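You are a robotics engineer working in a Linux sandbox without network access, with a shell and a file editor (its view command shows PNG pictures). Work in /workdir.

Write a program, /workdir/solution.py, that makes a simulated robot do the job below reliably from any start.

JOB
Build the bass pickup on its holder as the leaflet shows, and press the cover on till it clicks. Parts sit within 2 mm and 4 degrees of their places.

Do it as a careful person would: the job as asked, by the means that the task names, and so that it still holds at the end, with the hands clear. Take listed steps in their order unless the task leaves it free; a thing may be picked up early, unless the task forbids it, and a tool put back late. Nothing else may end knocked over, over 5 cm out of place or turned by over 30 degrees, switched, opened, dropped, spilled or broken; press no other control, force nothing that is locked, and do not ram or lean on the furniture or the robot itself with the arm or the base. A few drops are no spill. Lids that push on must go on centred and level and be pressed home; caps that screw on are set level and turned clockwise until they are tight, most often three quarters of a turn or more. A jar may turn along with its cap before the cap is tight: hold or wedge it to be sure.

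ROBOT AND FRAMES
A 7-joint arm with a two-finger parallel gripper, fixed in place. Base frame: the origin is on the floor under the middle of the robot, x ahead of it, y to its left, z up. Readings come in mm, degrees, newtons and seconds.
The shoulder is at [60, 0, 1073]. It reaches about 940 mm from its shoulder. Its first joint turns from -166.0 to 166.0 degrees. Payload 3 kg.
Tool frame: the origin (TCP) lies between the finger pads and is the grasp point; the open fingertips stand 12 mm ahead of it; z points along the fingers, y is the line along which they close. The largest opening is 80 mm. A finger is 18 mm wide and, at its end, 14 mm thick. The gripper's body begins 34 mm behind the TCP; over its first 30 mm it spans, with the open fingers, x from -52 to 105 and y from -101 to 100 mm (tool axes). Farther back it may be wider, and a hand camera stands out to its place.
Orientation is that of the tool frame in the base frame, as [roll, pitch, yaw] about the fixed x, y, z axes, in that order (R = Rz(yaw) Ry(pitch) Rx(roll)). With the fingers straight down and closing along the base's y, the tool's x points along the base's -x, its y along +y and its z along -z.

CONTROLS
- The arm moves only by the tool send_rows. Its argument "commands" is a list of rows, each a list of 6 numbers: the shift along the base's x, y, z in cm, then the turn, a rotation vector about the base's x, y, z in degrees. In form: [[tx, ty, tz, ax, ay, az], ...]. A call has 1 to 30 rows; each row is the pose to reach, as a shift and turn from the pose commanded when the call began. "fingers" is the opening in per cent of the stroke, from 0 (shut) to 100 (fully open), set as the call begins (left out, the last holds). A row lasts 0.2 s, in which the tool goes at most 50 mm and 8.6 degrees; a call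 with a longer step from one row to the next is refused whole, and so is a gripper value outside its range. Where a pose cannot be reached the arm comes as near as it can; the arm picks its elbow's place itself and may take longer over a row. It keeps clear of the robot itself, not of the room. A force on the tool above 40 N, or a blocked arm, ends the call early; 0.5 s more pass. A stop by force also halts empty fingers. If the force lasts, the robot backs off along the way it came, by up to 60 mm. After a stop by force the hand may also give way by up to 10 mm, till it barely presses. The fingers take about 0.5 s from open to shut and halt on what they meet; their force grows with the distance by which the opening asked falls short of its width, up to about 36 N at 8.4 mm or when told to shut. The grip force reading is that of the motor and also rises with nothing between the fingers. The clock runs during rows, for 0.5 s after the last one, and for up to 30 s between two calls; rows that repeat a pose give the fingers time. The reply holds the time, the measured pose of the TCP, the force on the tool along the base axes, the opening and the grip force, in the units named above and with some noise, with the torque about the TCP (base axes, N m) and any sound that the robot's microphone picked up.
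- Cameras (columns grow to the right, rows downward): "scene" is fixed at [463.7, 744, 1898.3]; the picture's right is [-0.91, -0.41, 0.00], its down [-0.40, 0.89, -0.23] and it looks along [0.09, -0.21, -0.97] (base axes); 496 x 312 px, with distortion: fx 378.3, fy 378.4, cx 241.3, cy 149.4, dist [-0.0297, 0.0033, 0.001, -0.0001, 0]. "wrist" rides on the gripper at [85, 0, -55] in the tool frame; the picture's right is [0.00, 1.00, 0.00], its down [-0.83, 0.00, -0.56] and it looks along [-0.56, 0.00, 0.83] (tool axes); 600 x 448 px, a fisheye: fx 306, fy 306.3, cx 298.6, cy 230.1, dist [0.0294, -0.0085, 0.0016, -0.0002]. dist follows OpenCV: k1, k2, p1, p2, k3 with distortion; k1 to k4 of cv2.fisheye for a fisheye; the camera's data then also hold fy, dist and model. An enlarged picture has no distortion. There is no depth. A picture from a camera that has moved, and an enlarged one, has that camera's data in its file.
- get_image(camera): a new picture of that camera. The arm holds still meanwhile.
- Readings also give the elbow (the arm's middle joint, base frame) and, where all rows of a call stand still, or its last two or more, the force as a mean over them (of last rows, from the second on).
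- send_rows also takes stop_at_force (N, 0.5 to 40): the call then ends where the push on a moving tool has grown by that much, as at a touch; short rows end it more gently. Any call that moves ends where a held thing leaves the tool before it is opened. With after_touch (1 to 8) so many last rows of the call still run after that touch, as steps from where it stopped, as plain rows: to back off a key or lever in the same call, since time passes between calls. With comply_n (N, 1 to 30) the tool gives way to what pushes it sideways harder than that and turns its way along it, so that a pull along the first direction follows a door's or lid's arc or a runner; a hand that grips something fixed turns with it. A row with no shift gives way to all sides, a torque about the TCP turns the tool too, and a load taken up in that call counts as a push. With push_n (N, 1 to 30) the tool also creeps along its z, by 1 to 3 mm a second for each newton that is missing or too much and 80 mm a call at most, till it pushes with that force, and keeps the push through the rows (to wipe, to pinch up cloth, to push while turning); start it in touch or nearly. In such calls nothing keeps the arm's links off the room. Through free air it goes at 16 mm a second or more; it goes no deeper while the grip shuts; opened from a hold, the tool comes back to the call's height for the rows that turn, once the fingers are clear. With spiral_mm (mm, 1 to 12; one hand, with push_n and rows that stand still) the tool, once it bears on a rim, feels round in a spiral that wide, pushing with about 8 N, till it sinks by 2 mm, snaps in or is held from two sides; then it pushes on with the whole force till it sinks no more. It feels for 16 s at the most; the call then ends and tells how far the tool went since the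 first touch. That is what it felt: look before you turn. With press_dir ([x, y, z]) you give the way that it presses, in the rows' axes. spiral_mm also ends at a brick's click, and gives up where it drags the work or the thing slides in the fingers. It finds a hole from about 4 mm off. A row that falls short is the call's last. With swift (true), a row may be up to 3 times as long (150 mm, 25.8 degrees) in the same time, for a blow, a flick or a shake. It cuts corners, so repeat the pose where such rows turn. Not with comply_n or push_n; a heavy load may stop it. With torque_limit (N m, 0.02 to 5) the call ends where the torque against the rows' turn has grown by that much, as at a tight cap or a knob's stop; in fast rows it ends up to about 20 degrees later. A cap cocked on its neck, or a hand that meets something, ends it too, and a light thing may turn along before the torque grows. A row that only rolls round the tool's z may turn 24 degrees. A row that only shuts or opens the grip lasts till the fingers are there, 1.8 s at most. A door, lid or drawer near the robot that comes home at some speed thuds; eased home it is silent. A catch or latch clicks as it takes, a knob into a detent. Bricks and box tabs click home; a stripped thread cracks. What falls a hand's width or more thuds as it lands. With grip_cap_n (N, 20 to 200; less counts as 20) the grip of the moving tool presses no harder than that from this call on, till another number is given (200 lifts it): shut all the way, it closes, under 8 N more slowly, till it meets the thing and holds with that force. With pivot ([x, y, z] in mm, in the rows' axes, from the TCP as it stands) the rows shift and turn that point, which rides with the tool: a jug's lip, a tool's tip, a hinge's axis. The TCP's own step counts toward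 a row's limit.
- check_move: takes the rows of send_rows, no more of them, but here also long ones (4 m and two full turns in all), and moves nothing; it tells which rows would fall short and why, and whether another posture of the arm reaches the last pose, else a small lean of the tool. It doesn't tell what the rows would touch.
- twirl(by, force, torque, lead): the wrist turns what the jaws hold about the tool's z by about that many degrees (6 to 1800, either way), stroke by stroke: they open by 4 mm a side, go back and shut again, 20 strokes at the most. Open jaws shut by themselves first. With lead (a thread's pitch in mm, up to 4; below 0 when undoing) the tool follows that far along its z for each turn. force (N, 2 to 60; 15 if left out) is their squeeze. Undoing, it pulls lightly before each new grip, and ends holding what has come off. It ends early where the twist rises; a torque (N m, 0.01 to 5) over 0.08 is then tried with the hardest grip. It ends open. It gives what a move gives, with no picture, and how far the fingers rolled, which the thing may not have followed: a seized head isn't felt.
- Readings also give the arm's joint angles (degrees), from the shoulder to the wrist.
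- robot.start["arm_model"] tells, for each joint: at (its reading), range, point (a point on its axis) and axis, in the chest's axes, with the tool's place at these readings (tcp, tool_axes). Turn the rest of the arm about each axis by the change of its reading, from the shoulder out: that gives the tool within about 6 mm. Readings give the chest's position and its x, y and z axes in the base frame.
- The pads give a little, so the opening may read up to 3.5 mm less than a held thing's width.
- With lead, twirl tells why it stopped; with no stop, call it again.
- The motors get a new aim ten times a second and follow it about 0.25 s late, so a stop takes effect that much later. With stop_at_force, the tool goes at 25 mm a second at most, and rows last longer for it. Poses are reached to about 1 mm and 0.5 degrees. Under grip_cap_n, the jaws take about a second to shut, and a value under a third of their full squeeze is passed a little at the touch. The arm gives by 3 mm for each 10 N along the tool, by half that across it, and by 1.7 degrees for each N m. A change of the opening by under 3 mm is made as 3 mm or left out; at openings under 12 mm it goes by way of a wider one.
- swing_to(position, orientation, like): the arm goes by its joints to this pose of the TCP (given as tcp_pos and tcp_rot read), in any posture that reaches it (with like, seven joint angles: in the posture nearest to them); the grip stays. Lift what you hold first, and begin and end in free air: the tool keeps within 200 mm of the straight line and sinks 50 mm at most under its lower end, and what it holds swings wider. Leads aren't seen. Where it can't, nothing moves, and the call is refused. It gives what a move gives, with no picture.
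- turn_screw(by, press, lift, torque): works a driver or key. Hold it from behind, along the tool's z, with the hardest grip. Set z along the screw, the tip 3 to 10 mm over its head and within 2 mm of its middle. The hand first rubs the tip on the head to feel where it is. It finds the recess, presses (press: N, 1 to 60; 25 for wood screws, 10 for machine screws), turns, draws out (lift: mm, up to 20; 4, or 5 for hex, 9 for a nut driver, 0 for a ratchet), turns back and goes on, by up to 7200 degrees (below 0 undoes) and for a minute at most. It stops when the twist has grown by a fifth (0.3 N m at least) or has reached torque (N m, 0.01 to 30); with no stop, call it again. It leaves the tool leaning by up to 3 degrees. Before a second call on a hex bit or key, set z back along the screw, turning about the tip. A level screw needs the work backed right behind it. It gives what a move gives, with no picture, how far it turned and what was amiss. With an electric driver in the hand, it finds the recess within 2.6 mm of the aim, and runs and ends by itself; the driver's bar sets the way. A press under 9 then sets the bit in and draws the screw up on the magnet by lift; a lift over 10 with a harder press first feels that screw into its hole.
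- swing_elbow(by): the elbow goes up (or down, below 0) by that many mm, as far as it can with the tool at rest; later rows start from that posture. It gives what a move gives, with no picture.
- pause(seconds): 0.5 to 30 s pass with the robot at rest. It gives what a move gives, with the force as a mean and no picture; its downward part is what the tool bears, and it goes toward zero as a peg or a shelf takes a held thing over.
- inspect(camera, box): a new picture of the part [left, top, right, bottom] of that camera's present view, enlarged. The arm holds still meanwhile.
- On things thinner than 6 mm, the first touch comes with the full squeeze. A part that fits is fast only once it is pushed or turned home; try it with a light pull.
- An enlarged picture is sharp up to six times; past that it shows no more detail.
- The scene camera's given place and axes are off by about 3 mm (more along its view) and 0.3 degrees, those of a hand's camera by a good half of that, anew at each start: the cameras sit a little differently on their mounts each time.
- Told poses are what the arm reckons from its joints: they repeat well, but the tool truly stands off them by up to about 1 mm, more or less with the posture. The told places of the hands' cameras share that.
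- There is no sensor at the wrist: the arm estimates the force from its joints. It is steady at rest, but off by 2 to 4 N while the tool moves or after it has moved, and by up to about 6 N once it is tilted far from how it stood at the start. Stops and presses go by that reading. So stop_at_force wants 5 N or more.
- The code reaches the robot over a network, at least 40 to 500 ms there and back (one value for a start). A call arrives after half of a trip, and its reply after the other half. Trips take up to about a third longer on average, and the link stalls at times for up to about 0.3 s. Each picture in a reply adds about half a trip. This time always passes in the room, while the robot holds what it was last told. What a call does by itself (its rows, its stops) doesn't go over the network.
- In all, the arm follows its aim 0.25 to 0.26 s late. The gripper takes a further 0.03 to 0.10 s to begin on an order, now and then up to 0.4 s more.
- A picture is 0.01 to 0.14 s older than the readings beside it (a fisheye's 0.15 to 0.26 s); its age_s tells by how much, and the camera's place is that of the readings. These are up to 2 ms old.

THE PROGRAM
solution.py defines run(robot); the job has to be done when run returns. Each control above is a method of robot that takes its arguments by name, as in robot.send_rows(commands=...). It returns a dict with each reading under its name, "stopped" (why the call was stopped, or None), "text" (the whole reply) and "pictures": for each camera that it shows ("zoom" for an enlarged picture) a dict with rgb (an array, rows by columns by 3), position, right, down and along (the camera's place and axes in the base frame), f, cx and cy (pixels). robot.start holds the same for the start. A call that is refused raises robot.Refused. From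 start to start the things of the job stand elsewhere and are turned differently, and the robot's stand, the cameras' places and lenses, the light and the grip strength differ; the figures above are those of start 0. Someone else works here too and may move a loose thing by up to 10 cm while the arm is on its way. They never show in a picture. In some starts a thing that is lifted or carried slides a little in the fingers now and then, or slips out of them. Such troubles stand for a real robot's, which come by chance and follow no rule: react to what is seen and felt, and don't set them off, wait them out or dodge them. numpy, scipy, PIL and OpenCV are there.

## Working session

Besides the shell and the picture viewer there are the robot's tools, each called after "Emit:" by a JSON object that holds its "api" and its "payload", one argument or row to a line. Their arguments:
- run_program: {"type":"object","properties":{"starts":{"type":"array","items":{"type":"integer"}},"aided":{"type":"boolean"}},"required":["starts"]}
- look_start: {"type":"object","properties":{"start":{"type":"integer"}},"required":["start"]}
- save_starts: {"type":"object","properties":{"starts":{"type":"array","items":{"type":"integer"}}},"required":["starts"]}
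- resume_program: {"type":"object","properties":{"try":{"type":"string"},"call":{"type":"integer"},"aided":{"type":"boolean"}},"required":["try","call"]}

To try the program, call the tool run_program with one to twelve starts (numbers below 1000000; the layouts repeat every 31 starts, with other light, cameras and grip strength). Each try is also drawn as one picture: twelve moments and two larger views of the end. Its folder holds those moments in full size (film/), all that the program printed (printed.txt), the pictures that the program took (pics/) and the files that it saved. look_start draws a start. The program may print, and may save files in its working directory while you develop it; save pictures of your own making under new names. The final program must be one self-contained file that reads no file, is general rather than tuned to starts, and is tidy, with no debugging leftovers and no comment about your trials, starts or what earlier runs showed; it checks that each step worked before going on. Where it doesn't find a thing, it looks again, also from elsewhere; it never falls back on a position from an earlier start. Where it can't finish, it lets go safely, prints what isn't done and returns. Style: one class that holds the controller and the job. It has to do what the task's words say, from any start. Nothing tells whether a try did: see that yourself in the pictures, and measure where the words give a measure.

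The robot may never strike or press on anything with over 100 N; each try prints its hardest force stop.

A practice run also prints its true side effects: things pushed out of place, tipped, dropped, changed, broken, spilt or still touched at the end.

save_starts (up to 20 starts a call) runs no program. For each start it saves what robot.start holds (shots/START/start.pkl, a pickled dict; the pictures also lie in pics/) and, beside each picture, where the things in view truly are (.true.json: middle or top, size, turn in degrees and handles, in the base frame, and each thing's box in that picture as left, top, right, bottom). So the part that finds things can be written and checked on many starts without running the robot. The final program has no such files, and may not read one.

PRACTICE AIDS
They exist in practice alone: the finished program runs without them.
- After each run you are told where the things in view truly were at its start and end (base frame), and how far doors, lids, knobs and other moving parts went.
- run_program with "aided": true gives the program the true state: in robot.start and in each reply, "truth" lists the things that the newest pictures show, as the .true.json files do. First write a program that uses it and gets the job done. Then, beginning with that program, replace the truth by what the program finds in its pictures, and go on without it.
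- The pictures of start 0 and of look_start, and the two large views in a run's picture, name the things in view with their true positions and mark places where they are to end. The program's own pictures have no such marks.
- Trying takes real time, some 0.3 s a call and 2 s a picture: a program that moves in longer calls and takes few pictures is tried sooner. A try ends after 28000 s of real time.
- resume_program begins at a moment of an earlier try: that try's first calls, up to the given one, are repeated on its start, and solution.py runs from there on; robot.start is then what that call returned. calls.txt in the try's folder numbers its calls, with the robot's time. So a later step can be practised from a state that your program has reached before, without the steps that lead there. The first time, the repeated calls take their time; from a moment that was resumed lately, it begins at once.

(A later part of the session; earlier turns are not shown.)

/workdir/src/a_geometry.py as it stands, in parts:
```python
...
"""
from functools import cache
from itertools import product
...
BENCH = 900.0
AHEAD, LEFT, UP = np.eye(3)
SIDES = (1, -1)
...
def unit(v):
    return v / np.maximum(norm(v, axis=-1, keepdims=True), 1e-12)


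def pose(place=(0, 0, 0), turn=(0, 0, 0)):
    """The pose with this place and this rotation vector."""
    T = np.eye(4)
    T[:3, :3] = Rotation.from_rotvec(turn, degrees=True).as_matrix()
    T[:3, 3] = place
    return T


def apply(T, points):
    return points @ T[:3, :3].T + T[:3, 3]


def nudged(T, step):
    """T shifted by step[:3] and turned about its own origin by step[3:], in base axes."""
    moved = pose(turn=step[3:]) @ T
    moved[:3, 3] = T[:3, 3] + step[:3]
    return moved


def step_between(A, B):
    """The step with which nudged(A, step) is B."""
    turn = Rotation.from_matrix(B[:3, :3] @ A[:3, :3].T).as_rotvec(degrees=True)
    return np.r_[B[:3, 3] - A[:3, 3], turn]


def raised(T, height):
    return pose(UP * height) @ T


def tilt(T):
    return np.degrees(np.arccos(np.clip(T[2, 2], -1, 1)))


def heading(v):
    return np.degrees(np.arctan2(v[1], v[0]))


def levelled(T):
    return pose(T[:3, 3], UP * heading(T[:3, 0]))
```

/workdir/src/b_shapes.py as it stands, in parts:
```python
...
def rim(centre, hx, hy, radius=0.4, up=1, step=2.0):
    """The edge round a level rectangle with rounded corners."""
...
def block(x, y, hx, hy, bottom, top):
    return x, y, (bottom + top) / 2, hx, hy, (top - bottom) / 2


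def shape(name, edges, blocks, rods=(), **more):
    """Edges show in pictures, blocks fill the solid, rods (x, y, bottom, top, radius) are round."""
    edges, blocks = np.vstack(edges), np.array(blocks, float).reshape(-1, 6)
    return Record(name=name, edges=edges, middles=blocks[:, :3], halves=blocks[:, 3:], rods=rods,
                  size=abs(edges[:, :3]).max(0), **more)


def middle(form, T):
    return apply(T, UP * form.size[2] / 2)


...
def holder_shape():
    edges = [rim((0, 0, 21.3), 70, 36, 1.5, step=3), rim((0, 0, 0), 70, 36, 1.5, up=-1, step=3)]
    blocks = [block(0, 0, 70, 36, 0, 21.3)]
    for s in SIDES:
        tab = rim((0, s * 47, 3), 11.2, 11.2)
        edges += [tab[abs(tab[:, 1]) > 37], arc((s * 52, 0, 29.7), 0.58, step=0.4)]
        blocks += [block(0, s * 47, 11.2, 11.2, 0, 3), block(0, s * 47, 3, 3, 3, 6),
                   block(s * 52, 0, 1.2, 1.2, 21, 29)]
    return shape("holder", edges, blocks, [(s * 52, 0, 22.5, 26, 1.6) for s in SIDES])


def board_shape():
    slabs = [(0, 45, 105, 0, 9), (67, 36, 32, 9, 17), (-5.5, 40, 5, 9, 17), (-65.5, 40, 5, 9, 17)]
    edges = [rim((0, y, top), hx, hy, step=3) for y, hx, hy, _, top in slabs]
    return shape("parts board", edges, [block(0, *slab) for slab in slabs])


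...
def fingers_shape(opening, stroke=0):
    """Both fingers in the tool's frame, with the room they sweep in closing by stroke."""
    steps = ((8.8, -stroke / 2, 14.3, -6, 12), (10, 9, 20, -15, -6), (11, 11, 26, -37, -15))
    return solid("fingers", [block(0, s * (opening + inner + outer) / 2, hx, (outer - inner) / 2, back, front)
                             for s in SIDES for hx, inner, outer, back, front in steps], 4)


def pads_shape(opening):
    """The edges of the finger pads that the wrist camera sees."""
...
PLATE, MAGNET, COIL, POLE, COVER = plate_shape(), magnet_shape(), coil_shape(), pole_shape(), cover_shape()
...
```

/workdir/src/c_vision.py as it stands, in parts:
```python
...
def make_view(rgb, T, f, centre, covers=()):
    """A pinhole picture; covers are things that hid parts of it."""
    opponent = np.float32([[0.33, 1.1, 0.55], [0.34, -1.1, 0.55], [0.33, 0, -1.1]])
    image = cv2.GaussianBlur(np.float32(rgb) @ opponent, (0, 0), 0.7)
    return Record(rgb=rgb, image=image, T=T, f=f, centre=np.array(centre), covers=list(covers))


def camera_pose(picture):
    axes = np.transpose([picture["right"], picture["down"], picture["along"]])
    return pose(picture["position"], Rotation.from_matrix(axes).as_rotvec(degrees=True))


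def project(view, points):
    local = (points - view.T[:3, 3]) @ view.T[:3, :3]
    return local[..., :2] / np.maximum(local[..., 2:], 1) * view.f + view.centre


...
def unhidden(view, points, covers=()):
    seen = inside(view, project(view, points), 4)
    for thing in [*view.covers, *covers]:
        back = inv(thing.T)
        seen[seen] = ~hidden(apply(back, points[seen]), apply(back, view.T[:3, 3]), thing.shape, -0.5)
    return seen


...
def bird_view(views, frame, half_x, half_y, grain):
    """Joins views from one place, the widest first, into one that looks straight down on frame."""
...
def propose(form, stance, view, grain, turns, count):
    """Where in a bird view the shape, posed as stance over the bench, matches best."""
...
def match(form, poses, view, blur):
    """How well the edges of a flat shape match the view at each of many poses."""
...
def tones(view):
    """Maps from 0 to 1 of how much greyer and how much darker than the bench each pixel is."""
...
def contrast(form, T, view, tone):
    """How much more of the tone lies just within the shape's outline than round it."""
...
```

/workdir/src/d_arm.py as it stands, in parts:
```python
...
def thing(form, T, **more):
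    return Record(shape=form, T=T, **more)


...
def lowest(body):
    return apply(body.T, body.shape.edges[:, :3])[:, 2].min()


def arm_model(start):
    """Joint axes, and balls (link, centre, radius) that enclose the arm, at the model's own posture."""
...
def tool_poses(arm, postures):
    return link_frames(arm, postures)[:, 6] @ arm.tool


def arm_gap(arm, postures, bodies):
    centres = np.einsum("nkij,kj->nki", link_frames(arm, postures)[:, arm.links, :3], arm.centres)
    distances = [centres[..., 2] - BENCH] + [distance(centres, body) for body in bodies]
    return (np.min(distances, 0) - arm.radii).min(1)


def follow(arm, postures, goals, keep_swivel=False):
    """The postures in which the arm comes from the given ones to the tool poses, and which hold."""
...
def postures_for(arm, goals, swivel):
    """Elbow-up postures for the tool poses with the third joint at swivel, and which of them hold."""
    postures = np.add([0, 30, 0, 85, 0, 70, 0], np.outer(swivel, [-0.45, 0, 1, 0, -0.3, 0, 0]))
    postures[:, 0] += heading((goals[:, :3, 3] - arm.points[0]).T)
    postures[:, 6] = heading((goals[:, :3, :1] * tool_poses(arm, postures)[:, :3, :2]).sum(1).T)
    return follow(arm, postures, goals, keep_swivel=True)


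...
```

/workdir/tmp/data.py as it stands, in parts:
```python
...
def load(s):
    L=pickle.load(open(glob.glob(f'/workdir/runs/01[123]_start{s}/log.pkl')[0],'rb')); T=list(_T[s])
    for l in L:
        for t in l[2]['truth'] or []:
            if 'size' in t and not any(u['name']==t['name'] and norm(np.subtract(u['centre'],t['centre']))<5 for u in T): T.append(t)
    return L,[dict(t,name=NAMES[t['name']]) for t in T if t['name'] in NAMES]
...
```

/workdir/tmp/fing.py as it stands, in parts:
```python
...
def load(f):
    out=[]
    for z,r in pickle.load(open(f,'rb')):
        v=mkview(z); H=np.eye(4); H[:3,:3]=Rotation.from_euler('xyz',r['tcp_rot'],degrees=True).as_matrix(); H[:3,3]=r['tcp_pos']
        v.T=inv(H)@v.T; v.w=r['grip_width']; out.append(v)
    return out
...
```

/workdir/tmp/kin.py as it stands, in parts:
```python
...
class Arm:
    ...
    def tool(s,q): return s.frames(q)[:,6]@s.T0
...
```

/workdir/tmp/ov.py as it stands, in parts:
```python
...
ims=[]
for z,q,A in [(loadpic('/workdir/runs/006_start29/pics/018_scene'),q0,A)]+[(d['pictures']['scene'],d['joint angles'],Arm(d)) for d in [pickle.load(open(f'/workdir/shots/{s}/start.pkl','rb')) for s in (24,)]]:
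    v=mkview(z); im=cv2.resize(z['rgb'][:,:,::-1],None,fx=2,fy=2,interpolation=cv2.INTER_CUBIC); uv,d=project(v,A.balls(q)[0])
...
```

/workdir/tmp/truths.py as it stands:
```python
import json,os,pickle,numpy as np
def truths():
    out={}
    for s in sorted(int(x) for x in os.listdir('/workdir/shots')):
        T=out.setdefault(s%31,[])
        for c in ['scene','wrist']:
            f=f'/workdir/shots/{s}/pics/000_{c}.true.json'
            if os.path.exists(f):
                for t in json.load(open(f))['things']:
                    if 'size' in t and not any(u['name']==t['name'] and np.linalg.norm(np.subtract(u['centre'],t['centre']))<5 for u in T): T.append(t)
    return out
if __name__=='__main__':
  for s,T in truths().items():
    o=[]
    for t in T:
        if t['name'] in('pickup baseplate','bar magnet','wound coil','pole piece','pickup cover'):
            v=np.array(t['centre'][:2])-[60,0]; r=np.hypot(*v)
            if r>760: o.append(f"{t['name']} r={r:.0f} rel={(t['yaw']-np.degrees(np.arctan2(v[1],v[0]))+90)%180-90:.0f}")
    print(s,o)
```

```bash
cd /workdir && cat > src/e_parts.py <<'E'
# ---------------------------------------------------------------- parts: finding, gripping, seating

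def grip(width, offsets, tip, top, frame=np.eye(4)):
    """A way to hold a part: the pads close along frame's y, and overlap it from tip to top."""
    return Record(width=width, offsets=offsets, tip=tip, top=top, frame=frame)


def spins(step, flip=False):
    turns = [pose(turn=UP * angle) for angle in range(0, 360, step)]
    return turns + [pose(UP * flip, AHEAD * 180) @ T for T in turns if flip]


QUARTER = pose(turn=UP * 90)
MAGNET_ON_EDGE = pose((0, 3, 6.25), AHEAD * 90)
POLE_LYING = pose((-9.5, 0, 4.76), LEFT * 90)

# base: what the part is set on; seats: its places there; entry: how far over its seat it first
# touches; drop: how far over its seat it is let go; searches: stance, grain, turn step, count.
KINDS = {
    PLATE.name: Record(
        base=HOLDER, seats=[(0, 0, 22)], entry=8, drop=0, alike=spins(180),
        grips=[grip(16.9, (-21.8, 21.8), 2.6, 6.1)],
        searches=[(pose(UP * 10), 1.5, 4, 3)], least=0.27),
    MAGNET.name: Record(
        base=PLATE, seats=[(0, 0, 2)], entry=4.5, drop=0, alike=spins(180, 6),
        grips=[grip(12.5, (0, -5, 5, -14, 14, -23, 23), 0.8, 6), grip(64, (0,), 0.8, 6, QUARTER),
               grip(64, (0, -4, 4), 2, 12.5, inv(MAGNET_ON_EDGE) @ QUARTER),
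               grip(6, (0, -20, 20), 3, 12.5, inv(MAGNET_ON_EDGE))],
        searches=[(pose(UP * 8), 1.2, 5, 20), (raised(MAGNET_ON_EDGE, 2), 1.2, 5, 20)], least=0.14),
    COIL.name: Record(
        base=PLATE, seats=[(0, 0, 8)], entry=8.5, drop=0, alike=spins(180, 13.8),
        grips=[grip(25, (0, -12, 12, -24, 24), 0.8, 13.8)],
        searches=[(pose(), 1.2, 4, 4)], least=0.28),
    POLE.name: Record(
        base=COIL, seats=[(x, 0, 0) for x in POLE_PLACES], entry=14, drop=4, alike=spins(15, 19.05),
        grips=[grip(9.5, (0,), 10.8, 18.4), grip(9.5, (0, 5, 10), 0.8, 6, inv(POLE_LYING))],
        searches=[(pose(), 0.7, 180, 60), (POLE_LYING, 1, 12, 150)], least=0.1),
    COVER.name: Record(
        base=COIL, seats=[(0, 0, -6)], entry=20.5, drop=0, alike=spins(180),
        grips=[grip(30.8, (0, -12, 12, -24, 24), 9, 22.8)],
        searches=[(pose(), 1.2, 4, 4)], least=0.4),
}
PAD = np.array([(x, 0, z) for x in np.linspace(-8.8, 8.8, 12) for z in np.linspace(-6, 12, 12)])
PITCHES = (0, 10, -10, 20, -20, 28, -28, 35, 41, 46, 52)


def grasp_pose(way, offset, pitch):
    """The tool's pose in the part's frame."""
    lean = DOWN @ pose(turn=LEFT * pitch)
    pad = apply(lean, PAD)
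    lift = way.tip - pad[:, 2].min()
    return way.frame @ pose((offset - pad[pad[:, 2] + lift < way.top, 0].mean(), 0, lift)) @ lean


def hand(T, opening, stroke=0):
    return [thing(fingers_shape(round(opening * 2) / 2, stroke), T), thing(PALM, T), thing(CAMERA, T)]


def room_for(bodies, others):
    """The least distance of the bodies from the others and from the bench."""
    return min(min(gap(body, others), lowest(body) - BENCH) for body in bodies)


def rolled_level(T):
    """A round part's pose, turned about its axis so that its y is level."""
    return T @ pose(turn=UP * heading(T[2, :2])) if 45 < tilt(T) < 135 else T


def slid(T, eye, rise):
    """T moved along the line of sight from the eye, so that it comes higher by rise."""
    ray = eye - T[:3, 3]
    return pose(ray * rise / ray[2]) @ T


def settled(part, others):
    """The lowest pose along the line of sight at which the part is clear of the others."""
    for height in (0, 3, 6, 9, 14, 17, 22):
        T = slid(part.T, part.eye, BENCH + height - lowest(part))
        if gap(thing(part.shape, T), others) > -2:
            return T
    return part.T


def find_parts(view, wanted, known, decoys):
    """The best matches in a bird view for the wanted shapes, clear of the known things."""
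    grey, dark = tones(view)
    found = []
    for form in (PLATE, COVER, COIL, MAGNET, POLE):
        count, kind, candidates = sum(one is form for one in wanted), KINDS[form.name], []
        if not count:
            continue
        parts = [other for other in known + found if other.shape.name in KINDS]
        tone = grey * dark if form is MAGNET else grey * (1 - dark)
        for other in parts if form is POLE else ():
            corners = project(view, apply(other.T, other.shape.edges[:, :3]))
            cv2.fillConvexPoly(tone, cv2.convexHull(np.int32(corners)), 0)
        for stance, grain, step, tries in kind.searches:
            for T, score in propose(form, stance, view, grain, range(0, 180, step), tries):
                if form is MAGNET or form is POLE:
                    score *= contrast(form, T, view, tone) + 0.2
                score *= 0.5 ** sum(norm((place - middle(form, T))[:2]) < 8 for place in decoys)
                if score > kind.least and unhidden(view, middle(form, T)[None])[0]:
                    candidates.append(thing(form, T, score=score, eye=view.T[:3, 3]))
        for part in sorted(candidates, key=lambda part: -part.score):
            apart = [norm((middle(form, part.T) - middle(other.shape, other.T))[:2]) for other in parts]
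            if count and min(apart, default=99) > 9:
                part.T = fit(form, part.T, [view], (2, 1.2), (3, 3, 0.5, 0.3, 0.3, 3))[0]
                part.T = settled(part, known + [other for other in found if other.shape is not PLATE])
                found.append(part)
                parts.append(part)
                count -= 1
    return found


def best_fit(form, starts, views, spread, covers=(), frame=np.eye(4)):
    """Fits the shape from each of the starting poses and refines the most promising."""
    rough = sorted((fit(form, T, views, (3, 1.8), spread, covers, frame=frame) for T in starts),
                   key=lambda result: -result[1])
    return max((fit(form, T, views, (1.2, 0.8, 0.5), spread, covers, frame=frame) for T, _ in rough[:4]),
               key=lambda result: result[1])


E
cat > src/f_job.py <<'E'
# ---------------------------------------------------------------- the job

HOVER = 55
CARRY_HEIGHT = BENCH + 58


class PickupBuilder:
    """Drives the arm and builds the pickup. A step that cannot be done raises RuntimeError."""

    def __init__(self, robot):
        self.robot, self.arm = robot, arm_model(robot.start)
        self.note(robot.start)
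        self.aim = self.tool
        self.lens = robot.start["pictures"]["wrist"]
        self.camera = inv(self.tool) @ camera_pose(self.lens)
        self.camera_error = np.eye(4)
        self.todo = [PLATE, MAGNET, COIL, POLE, POLE, POLE, POLE, COVER]
        self.fixtures, self.tall, self.built, self.loose, self.decoys = [], [], [], [], []
        self.held = None

    # -------------------------------------------------------- moving

    def note(self, reply):
        self.tool = pose(reply["tcp_pos"], Rotation.from_euler("xyz", reply["tcp_rot"], True).as_rotvec(True))
        self.joints, self.force = np.array(reply["joint angles"]), np.array(reply["force"])
        self.opening, self.reply = reply["grip_width"], reply

    def send(self, steps, **options):
        """Runs rows, given in mm and degrees from the present aim. False if they were stopped."""
        steps = np.array(steps, float)
        self.note(self.robot.send_rows(commands=(steps / (10, 10, 10, 1, 1, 1)).tolist(), **options))
        self.aim = self.tool if self.reply["stopped"] else nudged(self.aim, steps[-1])
        return not self.reply["stopped"]

    def move(self, goal, pace=20, rest=0, **options):
        step = step_between(self.aim, goal)
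        count = int(np.clip(np.ceil(max(norm(step[:3]) / pace, norm(step[3:]) / 6)), 1, 30 - rest))
        return self.send(np.outer(np.minimum(np.arange(1, count + rest + 1) / count, 1), step), **options)

    def move_exactly(self, goal):
        """Small steps are lost to the joints' friction, so each correction starts with a lift."""
        self.move(goal, rest=1)
        for _ in range(4):
            error = step_between(self.tool, goal)
            if norm(error[:2]) < 0.2:
                break
            self.send([error + (0, 0, 3, 0, 0, 0), error, error])

    def open_to(self, opening):
        self.send(np.zeros((2, 6)), fingers=float(np.clip(opening / 0.8, 0, 100)))

    def swing(self, posture, T):
        turn = Rotation.from_matrix(T[:3, :3]).as_euler("xyz", degrees=True)
        self.note(self.robot.swing_to(position=T[:3, 3].tolist(), orientation=turn.tolist(), like=posture.tolist()))
        self.aim = self.tool if self.reply["stopped"] else T
        return not self.reply["stopped"]

    def things(self, but=None):
        return [other for other in self.fixtures + self.built + self.loose if other is not but]

    def bodies_at(self, T):
        carried = [thing(self.held.shape, T @ self.held.in_hand)] if self.held else []
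        return hand(T, self.opening) + carried

    def route(self, goal):
        """Postures by which the arm swings to the goal posture without touching anything."""
        ends, others = np.array([self.joints, goal]), self.things()
        between = np.repeat(np.linspace(*ends, 3), 4, 0)
        lifted = [raised(T, rise) for T, rise in zip(tool_poses(self.arm, between), [25, 60, 120, 220] * 3)]
        vias, reached = follow(self.arm, between, lifted, keep_swivel=True)
        nodes = np.vstack([ends, vias[reached]])
        arm_room = min(20, arm_gap(self.arm, ends, self.tall).min() - 2)
        hand_room = min(8, *(room_for(self.bodies_at(T), others) - 1 for T in tool_poses(self.arm, ends)))

        def is_clear(a, b):
            postures = np.linspace(nodes[a], nodes[b], int(abs(nodes[a] - nodes[b]) @ (4, 4, 2, 3, 2, 2, 1) / 10) + 3)
            return arm_gap(self.arm, postures, self.tall).min() > arm_room and all(
                room_for(self.bodies_at(T), others) > hand_room for T in tool_poses(self.arm, postures))

        queue, done = [(0, [0])], set()
        while queue:
            cost, path = heappop(queue)
            if path[-1] in done or len(path) > 1 and not is_clear(*path[-2:]):
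                continue
            if path[-1] == 1:
                return nodes[path[1:]]
            done.add(path[-1])
            for k, node in enumerate(nodes):
                left = norm(node - nodes[path[-1]]) + norm(node - goal) - norm(nodes[path[-1]] - goal)
                heappush(queue, (cost + left + 15, path + [k]))
        raise RuntimeError("there is no clear way for the arm")

    def travel(self, posture, T):
        """Swings to the tool pose in the given posture. False if the arm was stopped on its way."""
        if abs(posture - self.joints).max() < 12 and norm(step_between(self.tool, T)[:3]) < 30:
            return self.move(T)
        vias = self.route(posture)[:-1]
        return all(self.swing(via, tool_poses(self.arm, via)[0]) for via in vias) and self.swing(posture, T)

    def reach(self, goals, rise):
        """For each tool pose, the best posture for coming down on it from rise above, and its cost."""
        goals, swivels = np.repeat(goals, len(SWIVELS), 0), np.tile(SWIVELS, len(goals))
        above, usable = postures_for(self.arm, raised(goals, rise), swivels)
        room = arm_gap(self.arm, above, self.tall)
        usable &= room > 5
        if rise and usable.any():
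            below, reached = follow(self.arm, above[usable], goals[usable])
            room[usable] = np.minimum(room[usable], arm_gap(self.arm, below, self.tall)) - 1e3 * ~reached
        costs = 25 / np.clip(room, 1, 50) + 0.004 * abs(swivels) + 0.002 * abs(above - self.joints).sum(1)
        costs = np.where(usable & (room > 5), costs, np.inf).reshape(-1, len(SWIVELS))
        return above.reshape(len(costs), -1, 7)[np.arange(len(costs)), costs.argmin(1)], costs.min(1)

    # -------------------------------------------------------- seeing

    def zoom(self, box):
        picture = self.robot.inspect(camera="wrist", box=[int(v) for v in box])["pictures"]["zoom"]
        return make_view(picture["rgb"], camera_pose(picture) @ self.camera_error, picture["f"],
                         (picture["cx"], picture["cy"]), hand(self.tool, self.opening)[:2] + self.tall)

    def look(self, points, margin=6):
        """An enlarged wrist picture that holds the points."""
        local = apply(inv(self.tool @ self.camera), points)
        angles = np.arctan2(norm(local[:, :2], axis=1), local[:, 2])[:, None]
        radii = self.lens["f"] * angles * (1 + self.lens["dist"][0] * angles ** 2)
        pixels = (self.lens["cx"], self.lens["cy"]) + radii * unit(local[:, :2])
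        size = np.array(self.lens["rgb"].shape[1::-1])
        low, high = np.clip([pixels.min(0), pixels.max(0)], 0, size)
        half = np.clip((high - low).max() / 2 + margin, 50, 170)
        centre = np.clip((low + high) / 2, half, size - half)
        return self.zoom([*(centre - half), *(centre + half)])

    def look_at(self, *things, margin=12):
        return self.look(np.vstack([apply(one.T, one.shape.edges[:, :3]) for one in things]), margin)

    def calibrate(self):
        """Finds how the wrist camera truly sits, from where it sees the open finger pads."""
        pads, views = pads_shape(self.opening), []
        for side in SIDES:
            views.append(self.look(apply(self.tool, np.array([[0, side * (self.opening / 2 + 4), 3]]))))
            views[-1].covers = []
        ray = unit(self.camera[:3, 3])
        starts = [self.tool @ pose(np.cross(ray, LEFT) * a + LEFT * b + ray * c)
                  for a, b, c in product((-2, 0, 2), (-2.5, 0, 2.5), (-2, 2))]
        T, score = max((fit(pads, T, views, (3, 2, 1.5, 1, 0.6), (3, 3, 3, 0.2, 0.2, 0.2), expected=self.tool)
                        for T in starts), key=lambda result: result[1])
        if score > 0.45:
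            self.camera_error = inv(views[0].T) @ self.tool @ inv(T) @ views[0].T
        return score > 0.45

    def overlook(self, eye, headings):
        """Brings the camera to eye, or as near as it can, looking down with the fingers out of view."""
        inward = unit((self.arm.points[0] - eye) * (1, 1, 0))
        for retreat in (0, 50, 100, 200):
            goals = np.array([pose(eye + inward * retreat, UP * angle) @ DOWN @ pose(turn=LEFT * 20)
                              @ pose(-self.camera[:3, 3]) for angle in headings])
            postures, costs = self.reach(goals, 0)
            if np.isfinite(costs.min()):
                self.travel(postures[costs.argmin()], goals[costs.argmin()])
                self.note(self.robot.pause(seconds=0.5))
                return
        raise RuntimeError("the camera cannot be brought over the bench")

    def find_fixtures(self):
        picture = self.robot.start["pictures"]["scene"]
        scene = make_view(picture["rgb"], camera_pose(picture), picture["f"], (picture["cx"], picture["cy"]))
        eye, along = scene.T[:3, 3], scene.T[:3, 2]
        centre = eye + along * (BENCH - eye[2]) / along[2]
        self.move(raised(self.aim, max(0, BENCH + 410 - self.aim[2, 3])), pace=40, fingers=100)
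        calibrated = False
        for shift in ((0, 0), (-150, 0), (0, 150), (0, -150), (150, 0)):
            self.overlook(centre + (*shift, 490), range(0, 360, 15))
            calibrated = calibrated or self.calibrate()
            view = self.zoom((110, 0, 490, 330))
            bird = bird_view([view], pose((*view.T[:2, 3], BENCH)), 450, 450, 1.4)
            found = [propose(form, pose(), bird, 2.5, range(0, 360, 3), 1)[0] for form in (HOLDER, BOARD)]
            holder, board = (thing(form, fit(form, T, [view], (6, 4, 3, 2), (8, 8, 0.5, 0.1, 0.1, 3))[0])
                             for form, (T, _) in zip((HOLDER, BOARD), found))
            shifts = np.array([pose((x, y, 0)) @ LEAN for x in range(-168, 169, 8) for y in range(100, 240, 5)])
            poses = np.concatenate([holder.T @ pose(turn=UP * (side + turn)) @ shifts
                                    for side in (0, 180) for turn in range(-10, 11, 2)])
            scores = match(LEAFLET, poses, view, 3) + match(LEAFLET, poses, scene, 2)
            if calibrated and found[0][1] > 0.38 and found[1][1] > 0.3 and scores.max() > 0.45:
                T = fit(LEAFLET, poses[scores.argmax()], [view], (8, 6, 4, 3), (8, 8, 0.5, 0.1, 0.1, 2))[0]
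                self.tall = [thing(LEAFLET, T)]
                self.fixtures = [holder, board, *self.tall]
                return
        raise RuntimeError("the holder, the parts board and the leaflet were not all found")

    def work_area(self):
        """A frame on the bench amid the parts, with its x along the bench, away from the parts board."""
        holder, board = self.fixtures[0].T, self.fixtures[1].T
        return levelled(holder) @ pose(turn=UP * 180 * (apply(inv(holder), board[:3, 3])[0] > 0)) @ pose(AHEAD * 30)

    def survey(self, shift=(0, 0)):
        """Finds the loose parts anew, from above."""
        area = self.work_area()
        area[2, 3] = BENCH
        self.open_to(80)
        along = heading(area[:3, 0])
        self.overlook(apply(area, np.r_[shift, 450]), [along + side * 90 + k for side in SIDES for k in (-15, 0, 15)])
        tiles = [(0, 330), (-190, 120), (0, 120), (190, 120)]
        views = [self.look(apply(area, np.array([(x + s * half, t * 150, 0) for s in SIDES for t in SIDES])), 0)
                 for x, half in tiles]
        bird = bird_view(views, area, 330, 180, 0.5)
        for fixture in self.fixtures[:1 if self.built else 0] or self.fixtures[:2]:
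            fixture.T = fit(fixture.shape, fixture.T, [bird], (4, 2, 1.2), (4, 4, 0.3, 0.1, 0.1, 2))[0]
        self.loose = find_parts(bird, self.todo, self.fixtures + self.built, self.decoys)

    def locate(self, part, views, rough=False):
        """Fits a resting part to the views. Returns how well it agrees with them."""
        form, starts = part.shape, [part.T]
        if rough:
            level = levelled(part.T)[:3, :3] if form is not POLE else np.zeros((3, 3))
            tilts = np.unique(np.array([(0, 0, 0), (20, 0, 0), (-20, 0, 0), (0, 11, 0), (0, -11, 0)]) @ level.T, axis=0)
            starts += [nudged(slid(part.T, part.eye, height - lowest(part)), np.r_[0, 0, 0, turn])
                       for height in BENCH + np.arange(0, 26, 4) for turn in tilts]
        spread = (3, 3, 3, 8, 8, 5) if form is not POLE else (3, 3, 3, 1, 1, 6)
        T, score = best_fit(form, starts, views, spread)
        if score > SEEN:
            part.T, part.eye = rolled_level(T) if form is POLE else T, views[-1].T[:3, 3]
        return score

    # -------------------------------------------------------- planning

    def seats(self, form):
        """The free places for a part of this shape, both ways round."""
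        kind = KINDS[form.name]
        base = next(other for other in self.fixtures + self.built if other.shape is kind.base)
        taken = [other.T[:3, 3] for other in self.built if other.shape is form]
        return [base.T @ pose(seat) @ spin for seat in kind.seats for spin in spins(180)
                if all(norm(apply(base.T, np.array(seat)) - place) > 9 for place in taken)], base

    def picks(self, part):
        """The grasps that the hand and the arm can take, the best first."""
        kind, others, options = KINDS[part.shape.name], self.things(but=part), []
        for turn, way in product(kind.alike, kind.grips):
            T = part.T @ turn
            frame = T @ way.frame
            if tilt(frame) > 45 or part.shape is POLE and abs(frame[2, 1]) > 0.15:
                continue
            for offset, pitch in product(way.offsets, PITCHES):
                grasp = grasp_pose(way, offset, pitch)
                cost = 0.02 * abs(offset) + 0.03 * max(pitch, -2 * pitch) + 0.02 * tilt(frame)
                options.append(Record(T=T, grasp=grasp, way=way, tool=T @ grasp, cost=cost))
        postures, costs = self.reach(np.array([pick.tool for pick in options]), HOVER) if options else ([], [])
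        for pick, posture, cost in zip(options, postures, costs):
            pick.posture, pick.cost, pick.opening = posture, pick.cost + cost, None
        queue = [(pick.cost, k) for k, pick in enumerate(options) if pick.cost < np.inf]
        heapify(queue)
        while queue:
            pick = options[(k := heappop(queue)[1])]
            if pick.opening:
                yield pick
                continue
            lifted = raised(pick.tool, 2.5)
            room, stroke = max((room_for(hand(lifted, pick.way.width + stroke, stroke), others) + stroke / 10, stroke)
                               for stroke in (10, 5))
            room -= stroke / 10
            if room > 0.5:
                pick.opening, pick.cost = pick.way.width + stroke, pick.cost + 3 / min(room, 3) - stroke / 10
                heappush(queue, (pick.cost, k))

    def best_place(self, part, pick, targets, rise, drop=0):
        """The target that suits the grasp best, with the posture over it, or None."""
        goals = np.array([raised(T, drop) @ pick.grasp for T in targets])
        rooms = np.array([room_for(hand(raised(T, 2), pick.way.width + 6, 6), self.things(but=part)) for T in goals])
        usable = np.flatnonzero((rooms > 0.5) & (goals[:, 2, 2] < -0.2))
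        if len(usable):
            postures, costs = self.reach(goals[usable], rise)
            costs += 2 / np.minimum(rooms[usable], 2) + 0.002 * abs(postures - pick.posture).sum(1)
            if np.isfinite(costs.min()):
                return Record(T=targets[usable[costs.argmin()]], posture=postures[costs.argmin()], cost=costs.min())

    def plan(self, part):
        """A grasp with which the part can be taken and seated, or None."""
        kind, plans = KINDS[part.shape.name], []
        for pick in self.picks(part):
            if place := self.best_place(part, pick, self.seats(part.shape)[0], kind.entry + 20, kind.drop):
                plans.append((pick.cost + place.cost, len(plans), pick))
            if len(plans) == 4:
                break
        return min(plans)[2] if plans else None

    # -------------------------------------------------------- handling

    def approach(self, part):
        """Brings the open hand over the part and looks at it. Returns the grasp and the view."""
        pick = self.plan(part)
        for _ in range(3):
            if pick is None:
                raise RuntimeError(f"the {part.shape.name} cannot be gripped")
            self.open_to(80)
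            self.travel(pick.posture, raised(pick.tool, HOVER))
            view = self.look_at(part, margin=30)
            if self.locate(part, [view], rough=True) < SEEN:
                return None, view
            pick = self.plan(part)
            if pick and abs(pick.posture - self.joints).max() < 15:
                break
        return pick, view

    def take(self, part):
        """Grips the part and lifts it. Returns the grasp, or None if it has to be looked for again."""
        pick, view = self.approach(part)
        if pick is None:
            self.decoys.append(middle(part.shape, part.T))
            return None
        self.move(raised(pick.tool, 24), rest=1, fingers=min(100, (pick.opening + 20) / 0.8))
        part.T = pick.T
        if self.locate(part, [view, self.look_at(part)]) < SEEN:
            self.move(raised(self.aim, HOVER - 24))
            return None
        goal = part.T @ pick.grasp
        self.move(raised(goal, 20), fingers=pick.opening / 0.8, rest=1)
        self.move(goal, pace=3, stop_at_force=6)
        if self.tool[2, 3] - goal[2, 3] < 2.5:
            self.send(np.zeros((1, 6)), fingers=0)
            if -4 < self.opening - pick.way.width < 2:
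                self.loose.remove(part)
                self.held, part.in_hand = part, inv(self.tool) @ part.T
                self.move(raised(self.aim, 8), pace=4)
                return pick
        self.open_to(pick.opening)
        self.move(raised(self.aim, HOVER))
        return None

    def measure_held(self, views, others=()):
        """Finds anew how the part lies between the fingers. Returns how well it agrees."""
        part = self.held
        starts = [self.tool @ pose(shift, LEFT * turn) @ part.in_hand for turn in (0, -7, 7)
                  for shift in ((0, 0, 0), (-3, 0, 0), (3, 0, 0), (0, 0, 3))]
        T, score = best_fit(part.shape, starts, views, (3, 0.5, 2, 1.5, 5, 1.5), others, self.tool)
        if score > SEEN:
            part.T, part.in_hand = T, inv(self.tool) @ T
        return score

    def seat(self, pick):
        """Carries the held part to its seat and sets it in."""
        part, kind = self.held, KINDS[self.held.shape.name]
        targets, base = self.seats(part.shape)
        place = self.best_place(part, pick, targets, kind.entry + 20, kind.drop)
        seat = inv(base.T) @ place.T
        self.move(raised(self.aim, max(HOVER - 8, CARRY_HEIGHT - lowest(self.bodies_at(self.aim)[-1]))))
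        self.travel(place.posture, raised(place.T, kind.entry + 20) @ pick.grasp)
        for attempt in range(4):
            for height in (kind.entry + 20, kind.entry + 4):
                self.move(raised(base.T @ seat, height) @ inv(part.in_hand), rest=1)
                part.T = self.tool @ part.in_hand
                views = [self.look_at(part, thing(part.shape, base.T @ seat))]
                self.measure_held(views)
                above = [other for other in self.built if other is not base]
                base.T, score = best_fit(base.shape, [base.T], views, (1, 1, 0.7, 0.3, 0.3, 1), above + [part])
            goal = base.T @ seat @ inv(part.in_hand)
            self.move_exactly(raised(goal, kind.entry + 1.5))
            self.move(raised(self.aim, kind.drop - kind.entry - 2), pace=1.5, stop_at_force=6)
            left = self.tool[2, 3] - goal[2, 3] - kind.drop
            print("left", left, self.force, self.reply["text"].splitlines()[-1])
            if left < 1.5 or part.shape is COVER:
                break
        if part.shape is COVER:
            for k in range(8):
                self.move(raised(self.aim, -2), pace=1, rest=1)
                print("press", self.tool[2, 3] - goal[2, 3], self.force, self.reply["text"].splitlines()[-2:])
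                if self.force[2] > 28:
                    break
            self.move(self.tool)
        self.open_to(pick.way.width + 6)
        part.T, self.held = base.T @ seat, None
        self.move(raised(self.aim, 25), pace=8)
        self.move(raised(self.aim, 15), fingers=100, rest=2)
        self.built.append(part)
        self.locate(part, [self.look_at(part)])
        print("seated", step_between(base.T @ seat, part.T))

    def build(self):
        self.find_fixtures()
        self.survey()
        while self.todo:
            form = self.todo[0]
            for attempt in range(5):
                parts = [part for part in self.loose if part.shape is form]
                if parts and (pick := self.take(parts[0])):
                    self.seat(pick)
                    break
                self.survey()
            else:
                raise RuntimeError("no luck")
            self.todo.pop(0)


SEEN = 0.3


def run(robot):
    PickupBuilder(robot).build()
E
sed -i 's/^from functools import cache$/from functools import cache\nfrom heapq import heapify, heappop, heappush/' src/a_geometry.py
sed -i "s/\[a-d\]_/[a-f]_/" tmp/data.py
cat > tmp/wrap.py <<'E'
# dev wrapper: loads src/*.py, logs calls and views
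import sys,glob,pickle,time,os,traceback
def load_program():
    G={'__name__':'prog'}
    src=''.join(open(f).read() for f in sorted(glob.glob('/workdir/src/*.py')))
    open('program.py','w').write(src)
    exec(compile(src,'program.py','exec'),G); return G
def run(robot,hook=None):
    G=load_program(); np=G['np']; G['cv2'].setNumThreads(1); B=G['PickupBuilder']; np.set_printoptions(precision=2,suppress=True,linewidth=200)
    log=[]; views=[]; t0=time.time(); me=[]
    def P(T): return f"[{T[0,3]:.1f} {T[1,3]:.1f} {T[2,3]:.1f} h{G['heading'](T[:3,0]):.1f} t{G['tilt'](T):.1f}]"
    def say(*a): print(f"{me[0].reply['time_s']:.0f}" if me else '',*a,flush=True)
    def wrap(name,after):
        if not hasattr(B,name): return
        f=getattr(B,name)
        def g(self,*a,**k):
            me[:]=[self]; r=f(self,*a,**k); after(self,r,*a,**k); return r
        setattr(B,name,g)
    def zoomed(s,v,box):
        v.k=len(views); views.append(dict(rgb=v.rgb,T=v.T,f=v.f,centre=v.centre,tool=s.tool,opening=s.opening,time=s.reply['time_s']))
    wrap('zoom',zoomed)
    bf=G['best_fit']
    def best_fit(form,starts,vs,spread,covers=(),*a,**k):
        c=time.process_time(); T,sc=bf(form,starts,vs,spread,covers,*a,**k); ks=[v.k for v in vs]
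        log.append(dict(name=form.name,views=ks,T=T,score=sc,start=starts[0],starts=np.array(starts),spread=spread,covers=[(c_.shape.name,c_.T) for c_ in covers],args=a))
        say(f' fit#{len(log)-1} {form.name[:6]} v{ks} n{len(starts)} {sc:.2f} {P(T)} d',G['step_between'](starts[0],T),f'{time.process_time()-c:.1f}s'); return T,sc
    G['best_fit']=best_fit
    wrap('survey',lambda s,r,*a,**k: say('survey',' '.join(f"{p.shape.name[:5]}{P(p.T)}{p.score:.2f}" for p in s.loose)))
    wrap('find_fixtures',lambda s,r: say('fixtures',[P(p.T) for p in s.fixtures],s.camera_error[:3,3]))
    wrap('swing',lambda s,r,q,T: say('  swing',r,P(T),q.round(),'off',(s.joints-q).round()[[0,2]],'room',G['arm_gap'](s.arm,s.joints,s.tall).round(),s.reply['stopped'] or ''))
    def sent(s,r,steps,**k):
        snd=[l for l in s.reply['text'].splitlines() if 'sound' in l.lower() or 'heard' in l.lower()]
        if os.environ.get('LOUD') or LOUD or not r or snd: say('  send',len(steps),np.array(steps[-1],float),k,'err',G['step_between'](s.aim,s.tool),'z %.1f'%s.tool[2,3],'F',s.force,'w',s.opening,(s.reply['stopped'] or '')[:70],*snd)
    wrap('send',sent)
    wrap('plan',lambda s,r,part,*a,**k: say('plan',part.shape.name,r and (P(r.tool),r.grasp[:3,3].round(1).tolist(),round(float(r.cost),2),r.opening,r.posture.round().tolist())))
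    if hook: hook(G,B,wrap,say,P)
    try: G['run'](robot)
    except Exception: traceback.print_exc(file=sys.stdout)
    finally:
        pickle.dump(dict(log=log,views=views,fixtures=[(f.shape.name,f.T) for f in me[0].fixtures] if me else []),open('log.pkl','wb'))
        print(f'real {time.time()-t0:.0f}s cpu {time.process_time():.0f}s views {len(views)}')
LOUD=1
E
cat > solution.py <<'E'
import sys; sys.path.insert(0,'/workdir/tmp')
from wrap import run
E
cd tmp && cat > t_off.py <<'E'
from data import *
from multiprocessing import Pool
cv2.setNumThreads(1)
F=pickle.load(open('fix.pkl','rb'))
class Fake:
    Refused=RuntimeError
    def __init__(s,k): s.start=pickle.load(open(f'/workdir/shots/{k}/start.pkl','rb'))
def builder(s):
    from t_parts import bird
    B=PickupBuilder(Fake(s)); B.tall=[thing(LEAFLET,F[s]['leaflet'])]; B.fixtures=[thing(HOLDER,F[s]['holder']),thing(BOARD,F[s]['parts board'])]+B.tall
    b,V,T=bird(s)
    if b is None: return None,T
    b.covers=B.tall
    B.loose=find_parts(b,B.todo,B.fixtures,[]); return B,T
def one(s):
    t=time.time(); B,T=builder(s)
    if B is None: return ''
    o=f'{s} {time.time()-t:.0f}s'
    for p in B.loose:
        m=middle(p.shape,p.T); c=[x for x in T if x['name']==p.shape.name and norm(m[:2]-x['centre'][:2])<12]
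        o+=f" {p.shape.name[:3]}{'_' if tilt(p.T)>45 else ''}:{p.score*100:.0f}"+(('' if norm(m-c[0]['centre'])<3.5 else str((m-c[0]['centre']).round().astype(int))) if c else '?')
    pickle.dump([(p.shape.name,p.T,p.eye) for p in B.loose],open(f'/workdir/tmp/loose{s}.pkl','wb'))
    return o
if __name__=='__main__': print('\n'.join(Pool(2).map(one,list(map(int,sys.argv[1:])) or range(31))))
E
time python t_off.py
```

```text
0 4s bas:43[-4 -1 -8] cov:55 coi:55 mag:50 pol:72 pol:71 pol:68 pol_:36[  5   0 -10]
1 4s bas:53 cov:56 coi:55 mag:61 pol:72 pol:72 pol:71 pol:68
2 3s bas:50[-2 -2 -3] cov:55 coi:47 mag:67[-3 -4  0] pol:71 pol:71 pol:70[-6 -3 -9] pol:68[-3 -4  0]
3 3s bas:47[ 3 -7  6] cov:58 coi:52 mag:56 pol:71 pol:71 pol:70 pol:70
4 4s bas:36[ 1  3 -3] cov:57 coi:53 mag:58 pol:72 pol:72[-1  3 -9] pol:71 pol:65[-1  4 -9]
5 4s bas:45 cov:55 coi:56 mag:65 pol:70 pol:65 pol:56 pol:47
6 4s bas:44 cov:54 coi:53 mag:70 pol:70 pol:69 pol:69 pol_:38?
7 3s bas:53[  7  -1 -14] cov:60 coi:32 mag:63 pol:70[-2 -2 -9] pol:69 pol:67 pol:67
8 3s bas:48[ 1  1 -5] cov:58[2 3 0] coi:51[2 3 0] mag:65 pol:71[-1  2 -9] pol:62 pol:47[-2  2 -9] pol_:37?
9 3s bas:41[ 2 -1  8] cov:56 coi:55 mag:70 pol:72 pol:69 pol:68 pol:57
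10 3s bas:51 cov:59 coi:53 mag:61 pol:71 pol:71 pol:71 pol:53
11 3s bas:52 cov:58 coi:54 mag:62 pol:71 pol:71 pol:71 pol:70
12 3s bas:45[-3  1 -8] cov:58 coi:53 mag:58[-2 -1  6] pol:71 pol:68 pol:54 pol:51

14 3s bas:50 cov:55 coi:58 mag:53[ 0 -2  5] pol:70 pol:64 pol:62 pol:62
15 3s bas:48 cov:57 coi:58 mag:66 pol:70 pol:48 pol:48 pol:45
16 3s bas:49 cov:60 coi:55 mag:65 pol:72 pol:72 pol:71 pol:70
17 3s bas:46[ 2  0 -9] cov:57 coi:55[-4  0  0] mag:21? pol:71 pol:65 pol:65 pol:58
18 3s bas:41[1 3 7] cov:57 coi:44 mag:51 pol:71 pol:70 pol:69 pol:63
19 3s bas:45 cov:60 coi:54 mag:64 pol:72 pol:71 pol:70 pol:70
20 3s bas:47[ 2 -1 -7] cov:57 coi:46 mag:64 pol:72 pol:70 pol:67 pol_:35?
21 3s bas:46 cov:53 coi:54 mag:60 pol:72 pol:71 pol:68 pol:65
22 3s bas:45[1 6 2] cov:53 coi:51 mag:65 pol:66 pol:66 pol:64 pol:64
23 3s bas:47[ 2 -2  4] cov:56 coi:57 mag:63 pol:72 pol:72 pol:71 pol:68
24 3s bas:32[-1  0 -5] cov:60 coi:53 mag:66 pol:71 pol:71 pol:71 pol:68
25 3s bas:42[-3  2  0] cov:55 coi:54 mag:45[-5  4  0] pol:72 pol:71 pol:66[-8  6 -9] pol:65[-2  3  0]
26 3s bas:47[ 2  2 -3] cov:59 coi:55 mag:69 pol:72[-2  4 -9] pol:71 pol:71 pol:69
27 3s bas:49 cov:52 coi:54 mag:62[ 2  0 -3] pol:72 pol:71[-1  2 -9] pol:67 pol_:36?
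28 3s bas:49 cov:55 coi:54 mag_:64 pol:72 pol:71 pol:70 pol:67
29 3s bas:49[ 3 -2  0] cov:59 coi:57 mag:62 pol:71 pol:71 pol:71 pol:69
30 3s bas:50[-2 -1 -4] cov:59 coi:56 mag:58 pol:71 pol:71 pol:70 pol:70
real	0m51.685s
user	1m38.793s
sys	0m2.935s
```

```bash
cd /workdir && python - <<'E'
p='src/b_shapes.py'; s=open(p).read()
s=s.replace("blocks = [block(0, 0, 70, 36, 0, 21.3)]","blocks = [block(0, 0, 70, 36, -20, 21.3)]")
s=s.replace("block(0, s * 47, 11.2, 11.2, 0, 3), block(0, s * 47, 3, 3, 3, 6),","block(0, s * 47, 11.2, 11.2, -20, 3), block(0, s * 47, 3.5, 3.5, -20, 6),")
s=s.replace("""    slabs = [(0, 45, 105, 0, 9), (67, 36, 32, 9, 17), (-5.5, 40, 5, 9, 17), (-65.5, 40, 5, 9, 17)]
    edges = [rim((0, y, top), hx, hy, step=3) for y, hx, hy, _, top in slabs]
    return shape("parts board", edges, [block(0, *slab) for slab in slabs])""","""    slabs = [(0, 45, 105, 9), (67, 36, 32, 17), (-5.5, 40, 5, 17), (-65.5, 40, 5, 17)]
    edges = [rim((0, y, top), hx, hy, step=3) for y, hx, hy, top in slabs]
    return shape("parts board", edges, [block(0, y, hx, hy, -20, top) for y, hx, hy, top in slabs])""")
open(p,'w').write(s)
p='src/e_parts.py'; s=open(p).read()
s=s.replace("""                part.T = settled(part, known + [other for other in found if other.shape is not PLATE])
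                found.append(part)
                parts.append(part)
                count -= 1
    return found""","""                found.append(part)
                parts.append(part)
                count -= 1
    found.sort(key=lambda part: -part.shape.size[2] * (part.shape is not PLATE))
    for k, part in enumerate(found):
        part.T = settled(part, known + found[:k])
    return found""")
s=s.replace("if gap(thing(part.shape, T), others) > -2:","if gap(thing(part.shape, T), others) > -1.6:")
open(p,'w').write(s)
E
cd tmp; python t_off.py 0 2 4 6 7 8 12 20 25 27; python - <<'E'
from data import *
for s in (6,8,20,27):
    L,T=load(s); print([t['centre'] for t in T if t['name']=='pole piece'],[middle(POLE,p[1]).round().tolist() for p in pickle.load(open(f'loose{s}.pkl','rb')) if p[0]=='pole piece'])
E
```

```text
0 4s cov:55 pol:72 pol:71 pol:68 pol_:36[ 5  0 -7] coi:55 mag:50 bas:43
2 3s cov:55 pol:71 pol:71 pol:70[-3 -3  0] pol:68[-3 -4  0] coi:47 mag:67[-3 -4  0] bas:50[-1 -3  2]
4 4s cov:57 pol:72 pol:72 pol:71 pol:65 coi:53 mag:58 bas:36[0 4 3]
6 3s cov:54 pol:70 pol:69 pol:69 pol_:38? coi:53 mag:70 bas:44
7 3s cov:60 pol:70 pol:69 pol:67 pol:67 coi:32 mag:63 bas:53
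8 3s cov:58[2 3 0] pol:71 pol:62 pol:47 pol_:37? coi:51[2 3 0] mag:65 bas:48[ 3 -1  4]
12 3s cov:58 pol:71 pol:68 pol:54 pol:51 coi:53 mag:58[-3 -1 14] bas:45
20 3s cov:57 pol:72 pol:70 pol:67 pol_:35? coi:46 mag:64 bas:47[0 2 7]
25 3s cov:55 pol:72 pol:71 pol:66[-4  4  0] pol:65[-2  3  0] coi:54 mag:45[-5  4  0] bas:42[-3  2  0]
27 3s cov:52 pol:72 pol:71 pol:67 pol_:36? coi:54 mag:62[ 2  0 -3] bas:49
[[374.0, 706.0, 909.0], [412.0, 687.0, 905.0], [361.0, 555.0, 909.0], [261.0, 520.0, 909.0]] [[372.0, 707.0, 909.0], [360.0, 554.0, 909.0], [259.0, 519.0, 909.0], [421.0, 659.0, 908.0]]
[[296.0, 536.0, 918.0], [293.0, 443.0, 909.0], [382.0, 543.0, 905.0], [338.0, 545.0, 918.0]] [[340.0, 547.0, 918.0], [295.0, 445.0, 909.0], [298.0, 539.0, 918.0], [474.0, 611.0, 908.0]]
[[692.0, 498.0, 909.0], [462.0, 460.0, 909.0], [424.0, 409.0, 909.0], [424.0, 443.0, 905.0]] [[425.0, 409.0, 909.0], [463.0, 460.0, 909.0], [692.0, 498.0, 909.0], [523.0, 558.0, 908.0]]
[[399.0, 379.0, 909.0], [381.0, 554.0, 918.0], [403.0, 597.0, 905.0], [597.0, 531.0, 909.0]] [[401.0, 379.0, 909.0], [383.0, 555.0, 918.0], [599.0, 532.0, 909.0], [523.0, 559.0, 908.0]]
```

```bash
cd /workdir && python - <<'E'
p='src/e_parts.py'; s=open(p).read()
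s=s.replace("norm((place - middle(form, T))[:2]) < 8 for place in decoys","norm((place - middle(form, T))[:2]) < 13 for place in decoys")
open(p,'w').write(s)
p='src/f_job.py'; s=open(p).read()
s=s.replace("""                self.fixtures = [holder, board, *self.tall]
""","""                self.fixtures = [holder, board, *self.tall]
                self.decoys = [apply(holder.T, LEFT * side * 47) for side in SIDES]
""")
open(p,'w').write(s)
E
cd tmp; sed -i "s/B.loose=find_parts(b,B.todo,B.fixtures,\[\])/B.loose=find_parts(b,B.todo,B.fixtures,[apply(B.fixtures[0].T,LEFT*k*47) for k in SIDES])/" t_off.py; python t_off.py | grep -E '_|\?'; cat > t_plan.py <<'E'
from data import *
from t_off import Fake,F,Pool
FORM={f.name:f for f in (PLATE,MAGNET,COIL,POLE,COVER)}
def world(s):
    B=PickupBuilder(Fake(s)); B.tall=[thing(LEAFLET,F[s]['leaflet'])]; B.fixtures=[thing(HOLDER,F[s]['holder']),thing(BOARD,F[s]['parts board'])]+B.tall
    B.loose=[thing(FORM[n],T,eye=e) for n,T,e in pickle.load(open(f'loose{s}.pkl','rb'))]
    area=B.work_area(); along=heading(area[:3,0])
    goals=np.array([pose((*area[:2,3],1350),UP*(along+k))@DOWN@pose(turn=LEFT*20)@pose(-B.camera[:3,3]) for k in (90,-90,75,105,-75,-105)]); q,c=B.reach(goals,0); B.joints=q[c.argmin()]
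    return B
def route(B,q):
    try: n=len(B.route(q))
    except RuntimeError: n='X'
    B.joints=q; return n
def one(s):
    B=world(s); o=f'{s}'; t=time.process_time()
    for form in B.todo:
        part=[p for p in B.loose if p.shape is form][0]; kind=KINDS[form.name]; pick=B.plan(part); seats=B.seats(form)[0]
        if pick is None: o+=f' | {form.name[:3]} NONE{len(list(B.picks(part)))}'; T=seats[0]
        else:
            B.opening=80; n1=route(B,pick.posture); pl=B.best_place(part,pick,seats,kind.entry+20,kind.drop); T=pl.T
            B.held=part; part.in_hand=inv(pick.grasp); B.opening=pick.way.width; B.loose.remove(part); n2=route(B,pl.posture); B.held=None
            pitch=np.degrees(np.arcsin(-(pick.tool[2,0])))
            if abs(pitch)>12 or n1!=1 or n2!=1 or pick.cost>3.5: o+=f" | {form.name[:3]} p{-pitch:.0f} c{pick.cost:.1f} sw{pick.posture[2]:.0f} n{n1}{n2}"
        if part in B.loose: B.loose.remove(part)
        part.T=T; B.built.append(part)
    return o+f' {time.process_time()-t:.0f}s'
if __name__=='__main__': print('\n'.join(Pool(2).map(one,list(map(int,sys.argv[1:])) or [k for k in range(31) if k!=13])))
E
python t_plan.py 1 2
```

```text
0 3s cov:55 pol:72 pol:71 pol:68 pol:20? coi:55 mag:50 bas:43
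6 3s cov:54 pol:70 pol:69 pol:69 pol:31? coi:53 mag:70 bas:44
8 3s cov:58[2 3 0] pol:71 pol:62 pol:47 pol_:19 coi:51[2 3 0] mag:65 bas:48[ 3 -1  4]
17 3s cov:57 pol:71 pol:65 pol:65 pol:58 coi:55[-4  0  0] mag:21? bas:46[-6  3  8]
20 3s cov:57 pol:72 pol:70 pol:67 pol_:23 coi:46 mag:64 bas:47[0 2 7]
27 3s cov:52 pol:72 pol:71 pol:67 pol_:28 coi:54 mag:62[ 2  0 -3] bas:49
28 3s cov:55 pol:72 pol:71 pol:70 pol:67 coi:54 mag_:64 bas:49
1 | pol NONE0 7s
2 4s
```

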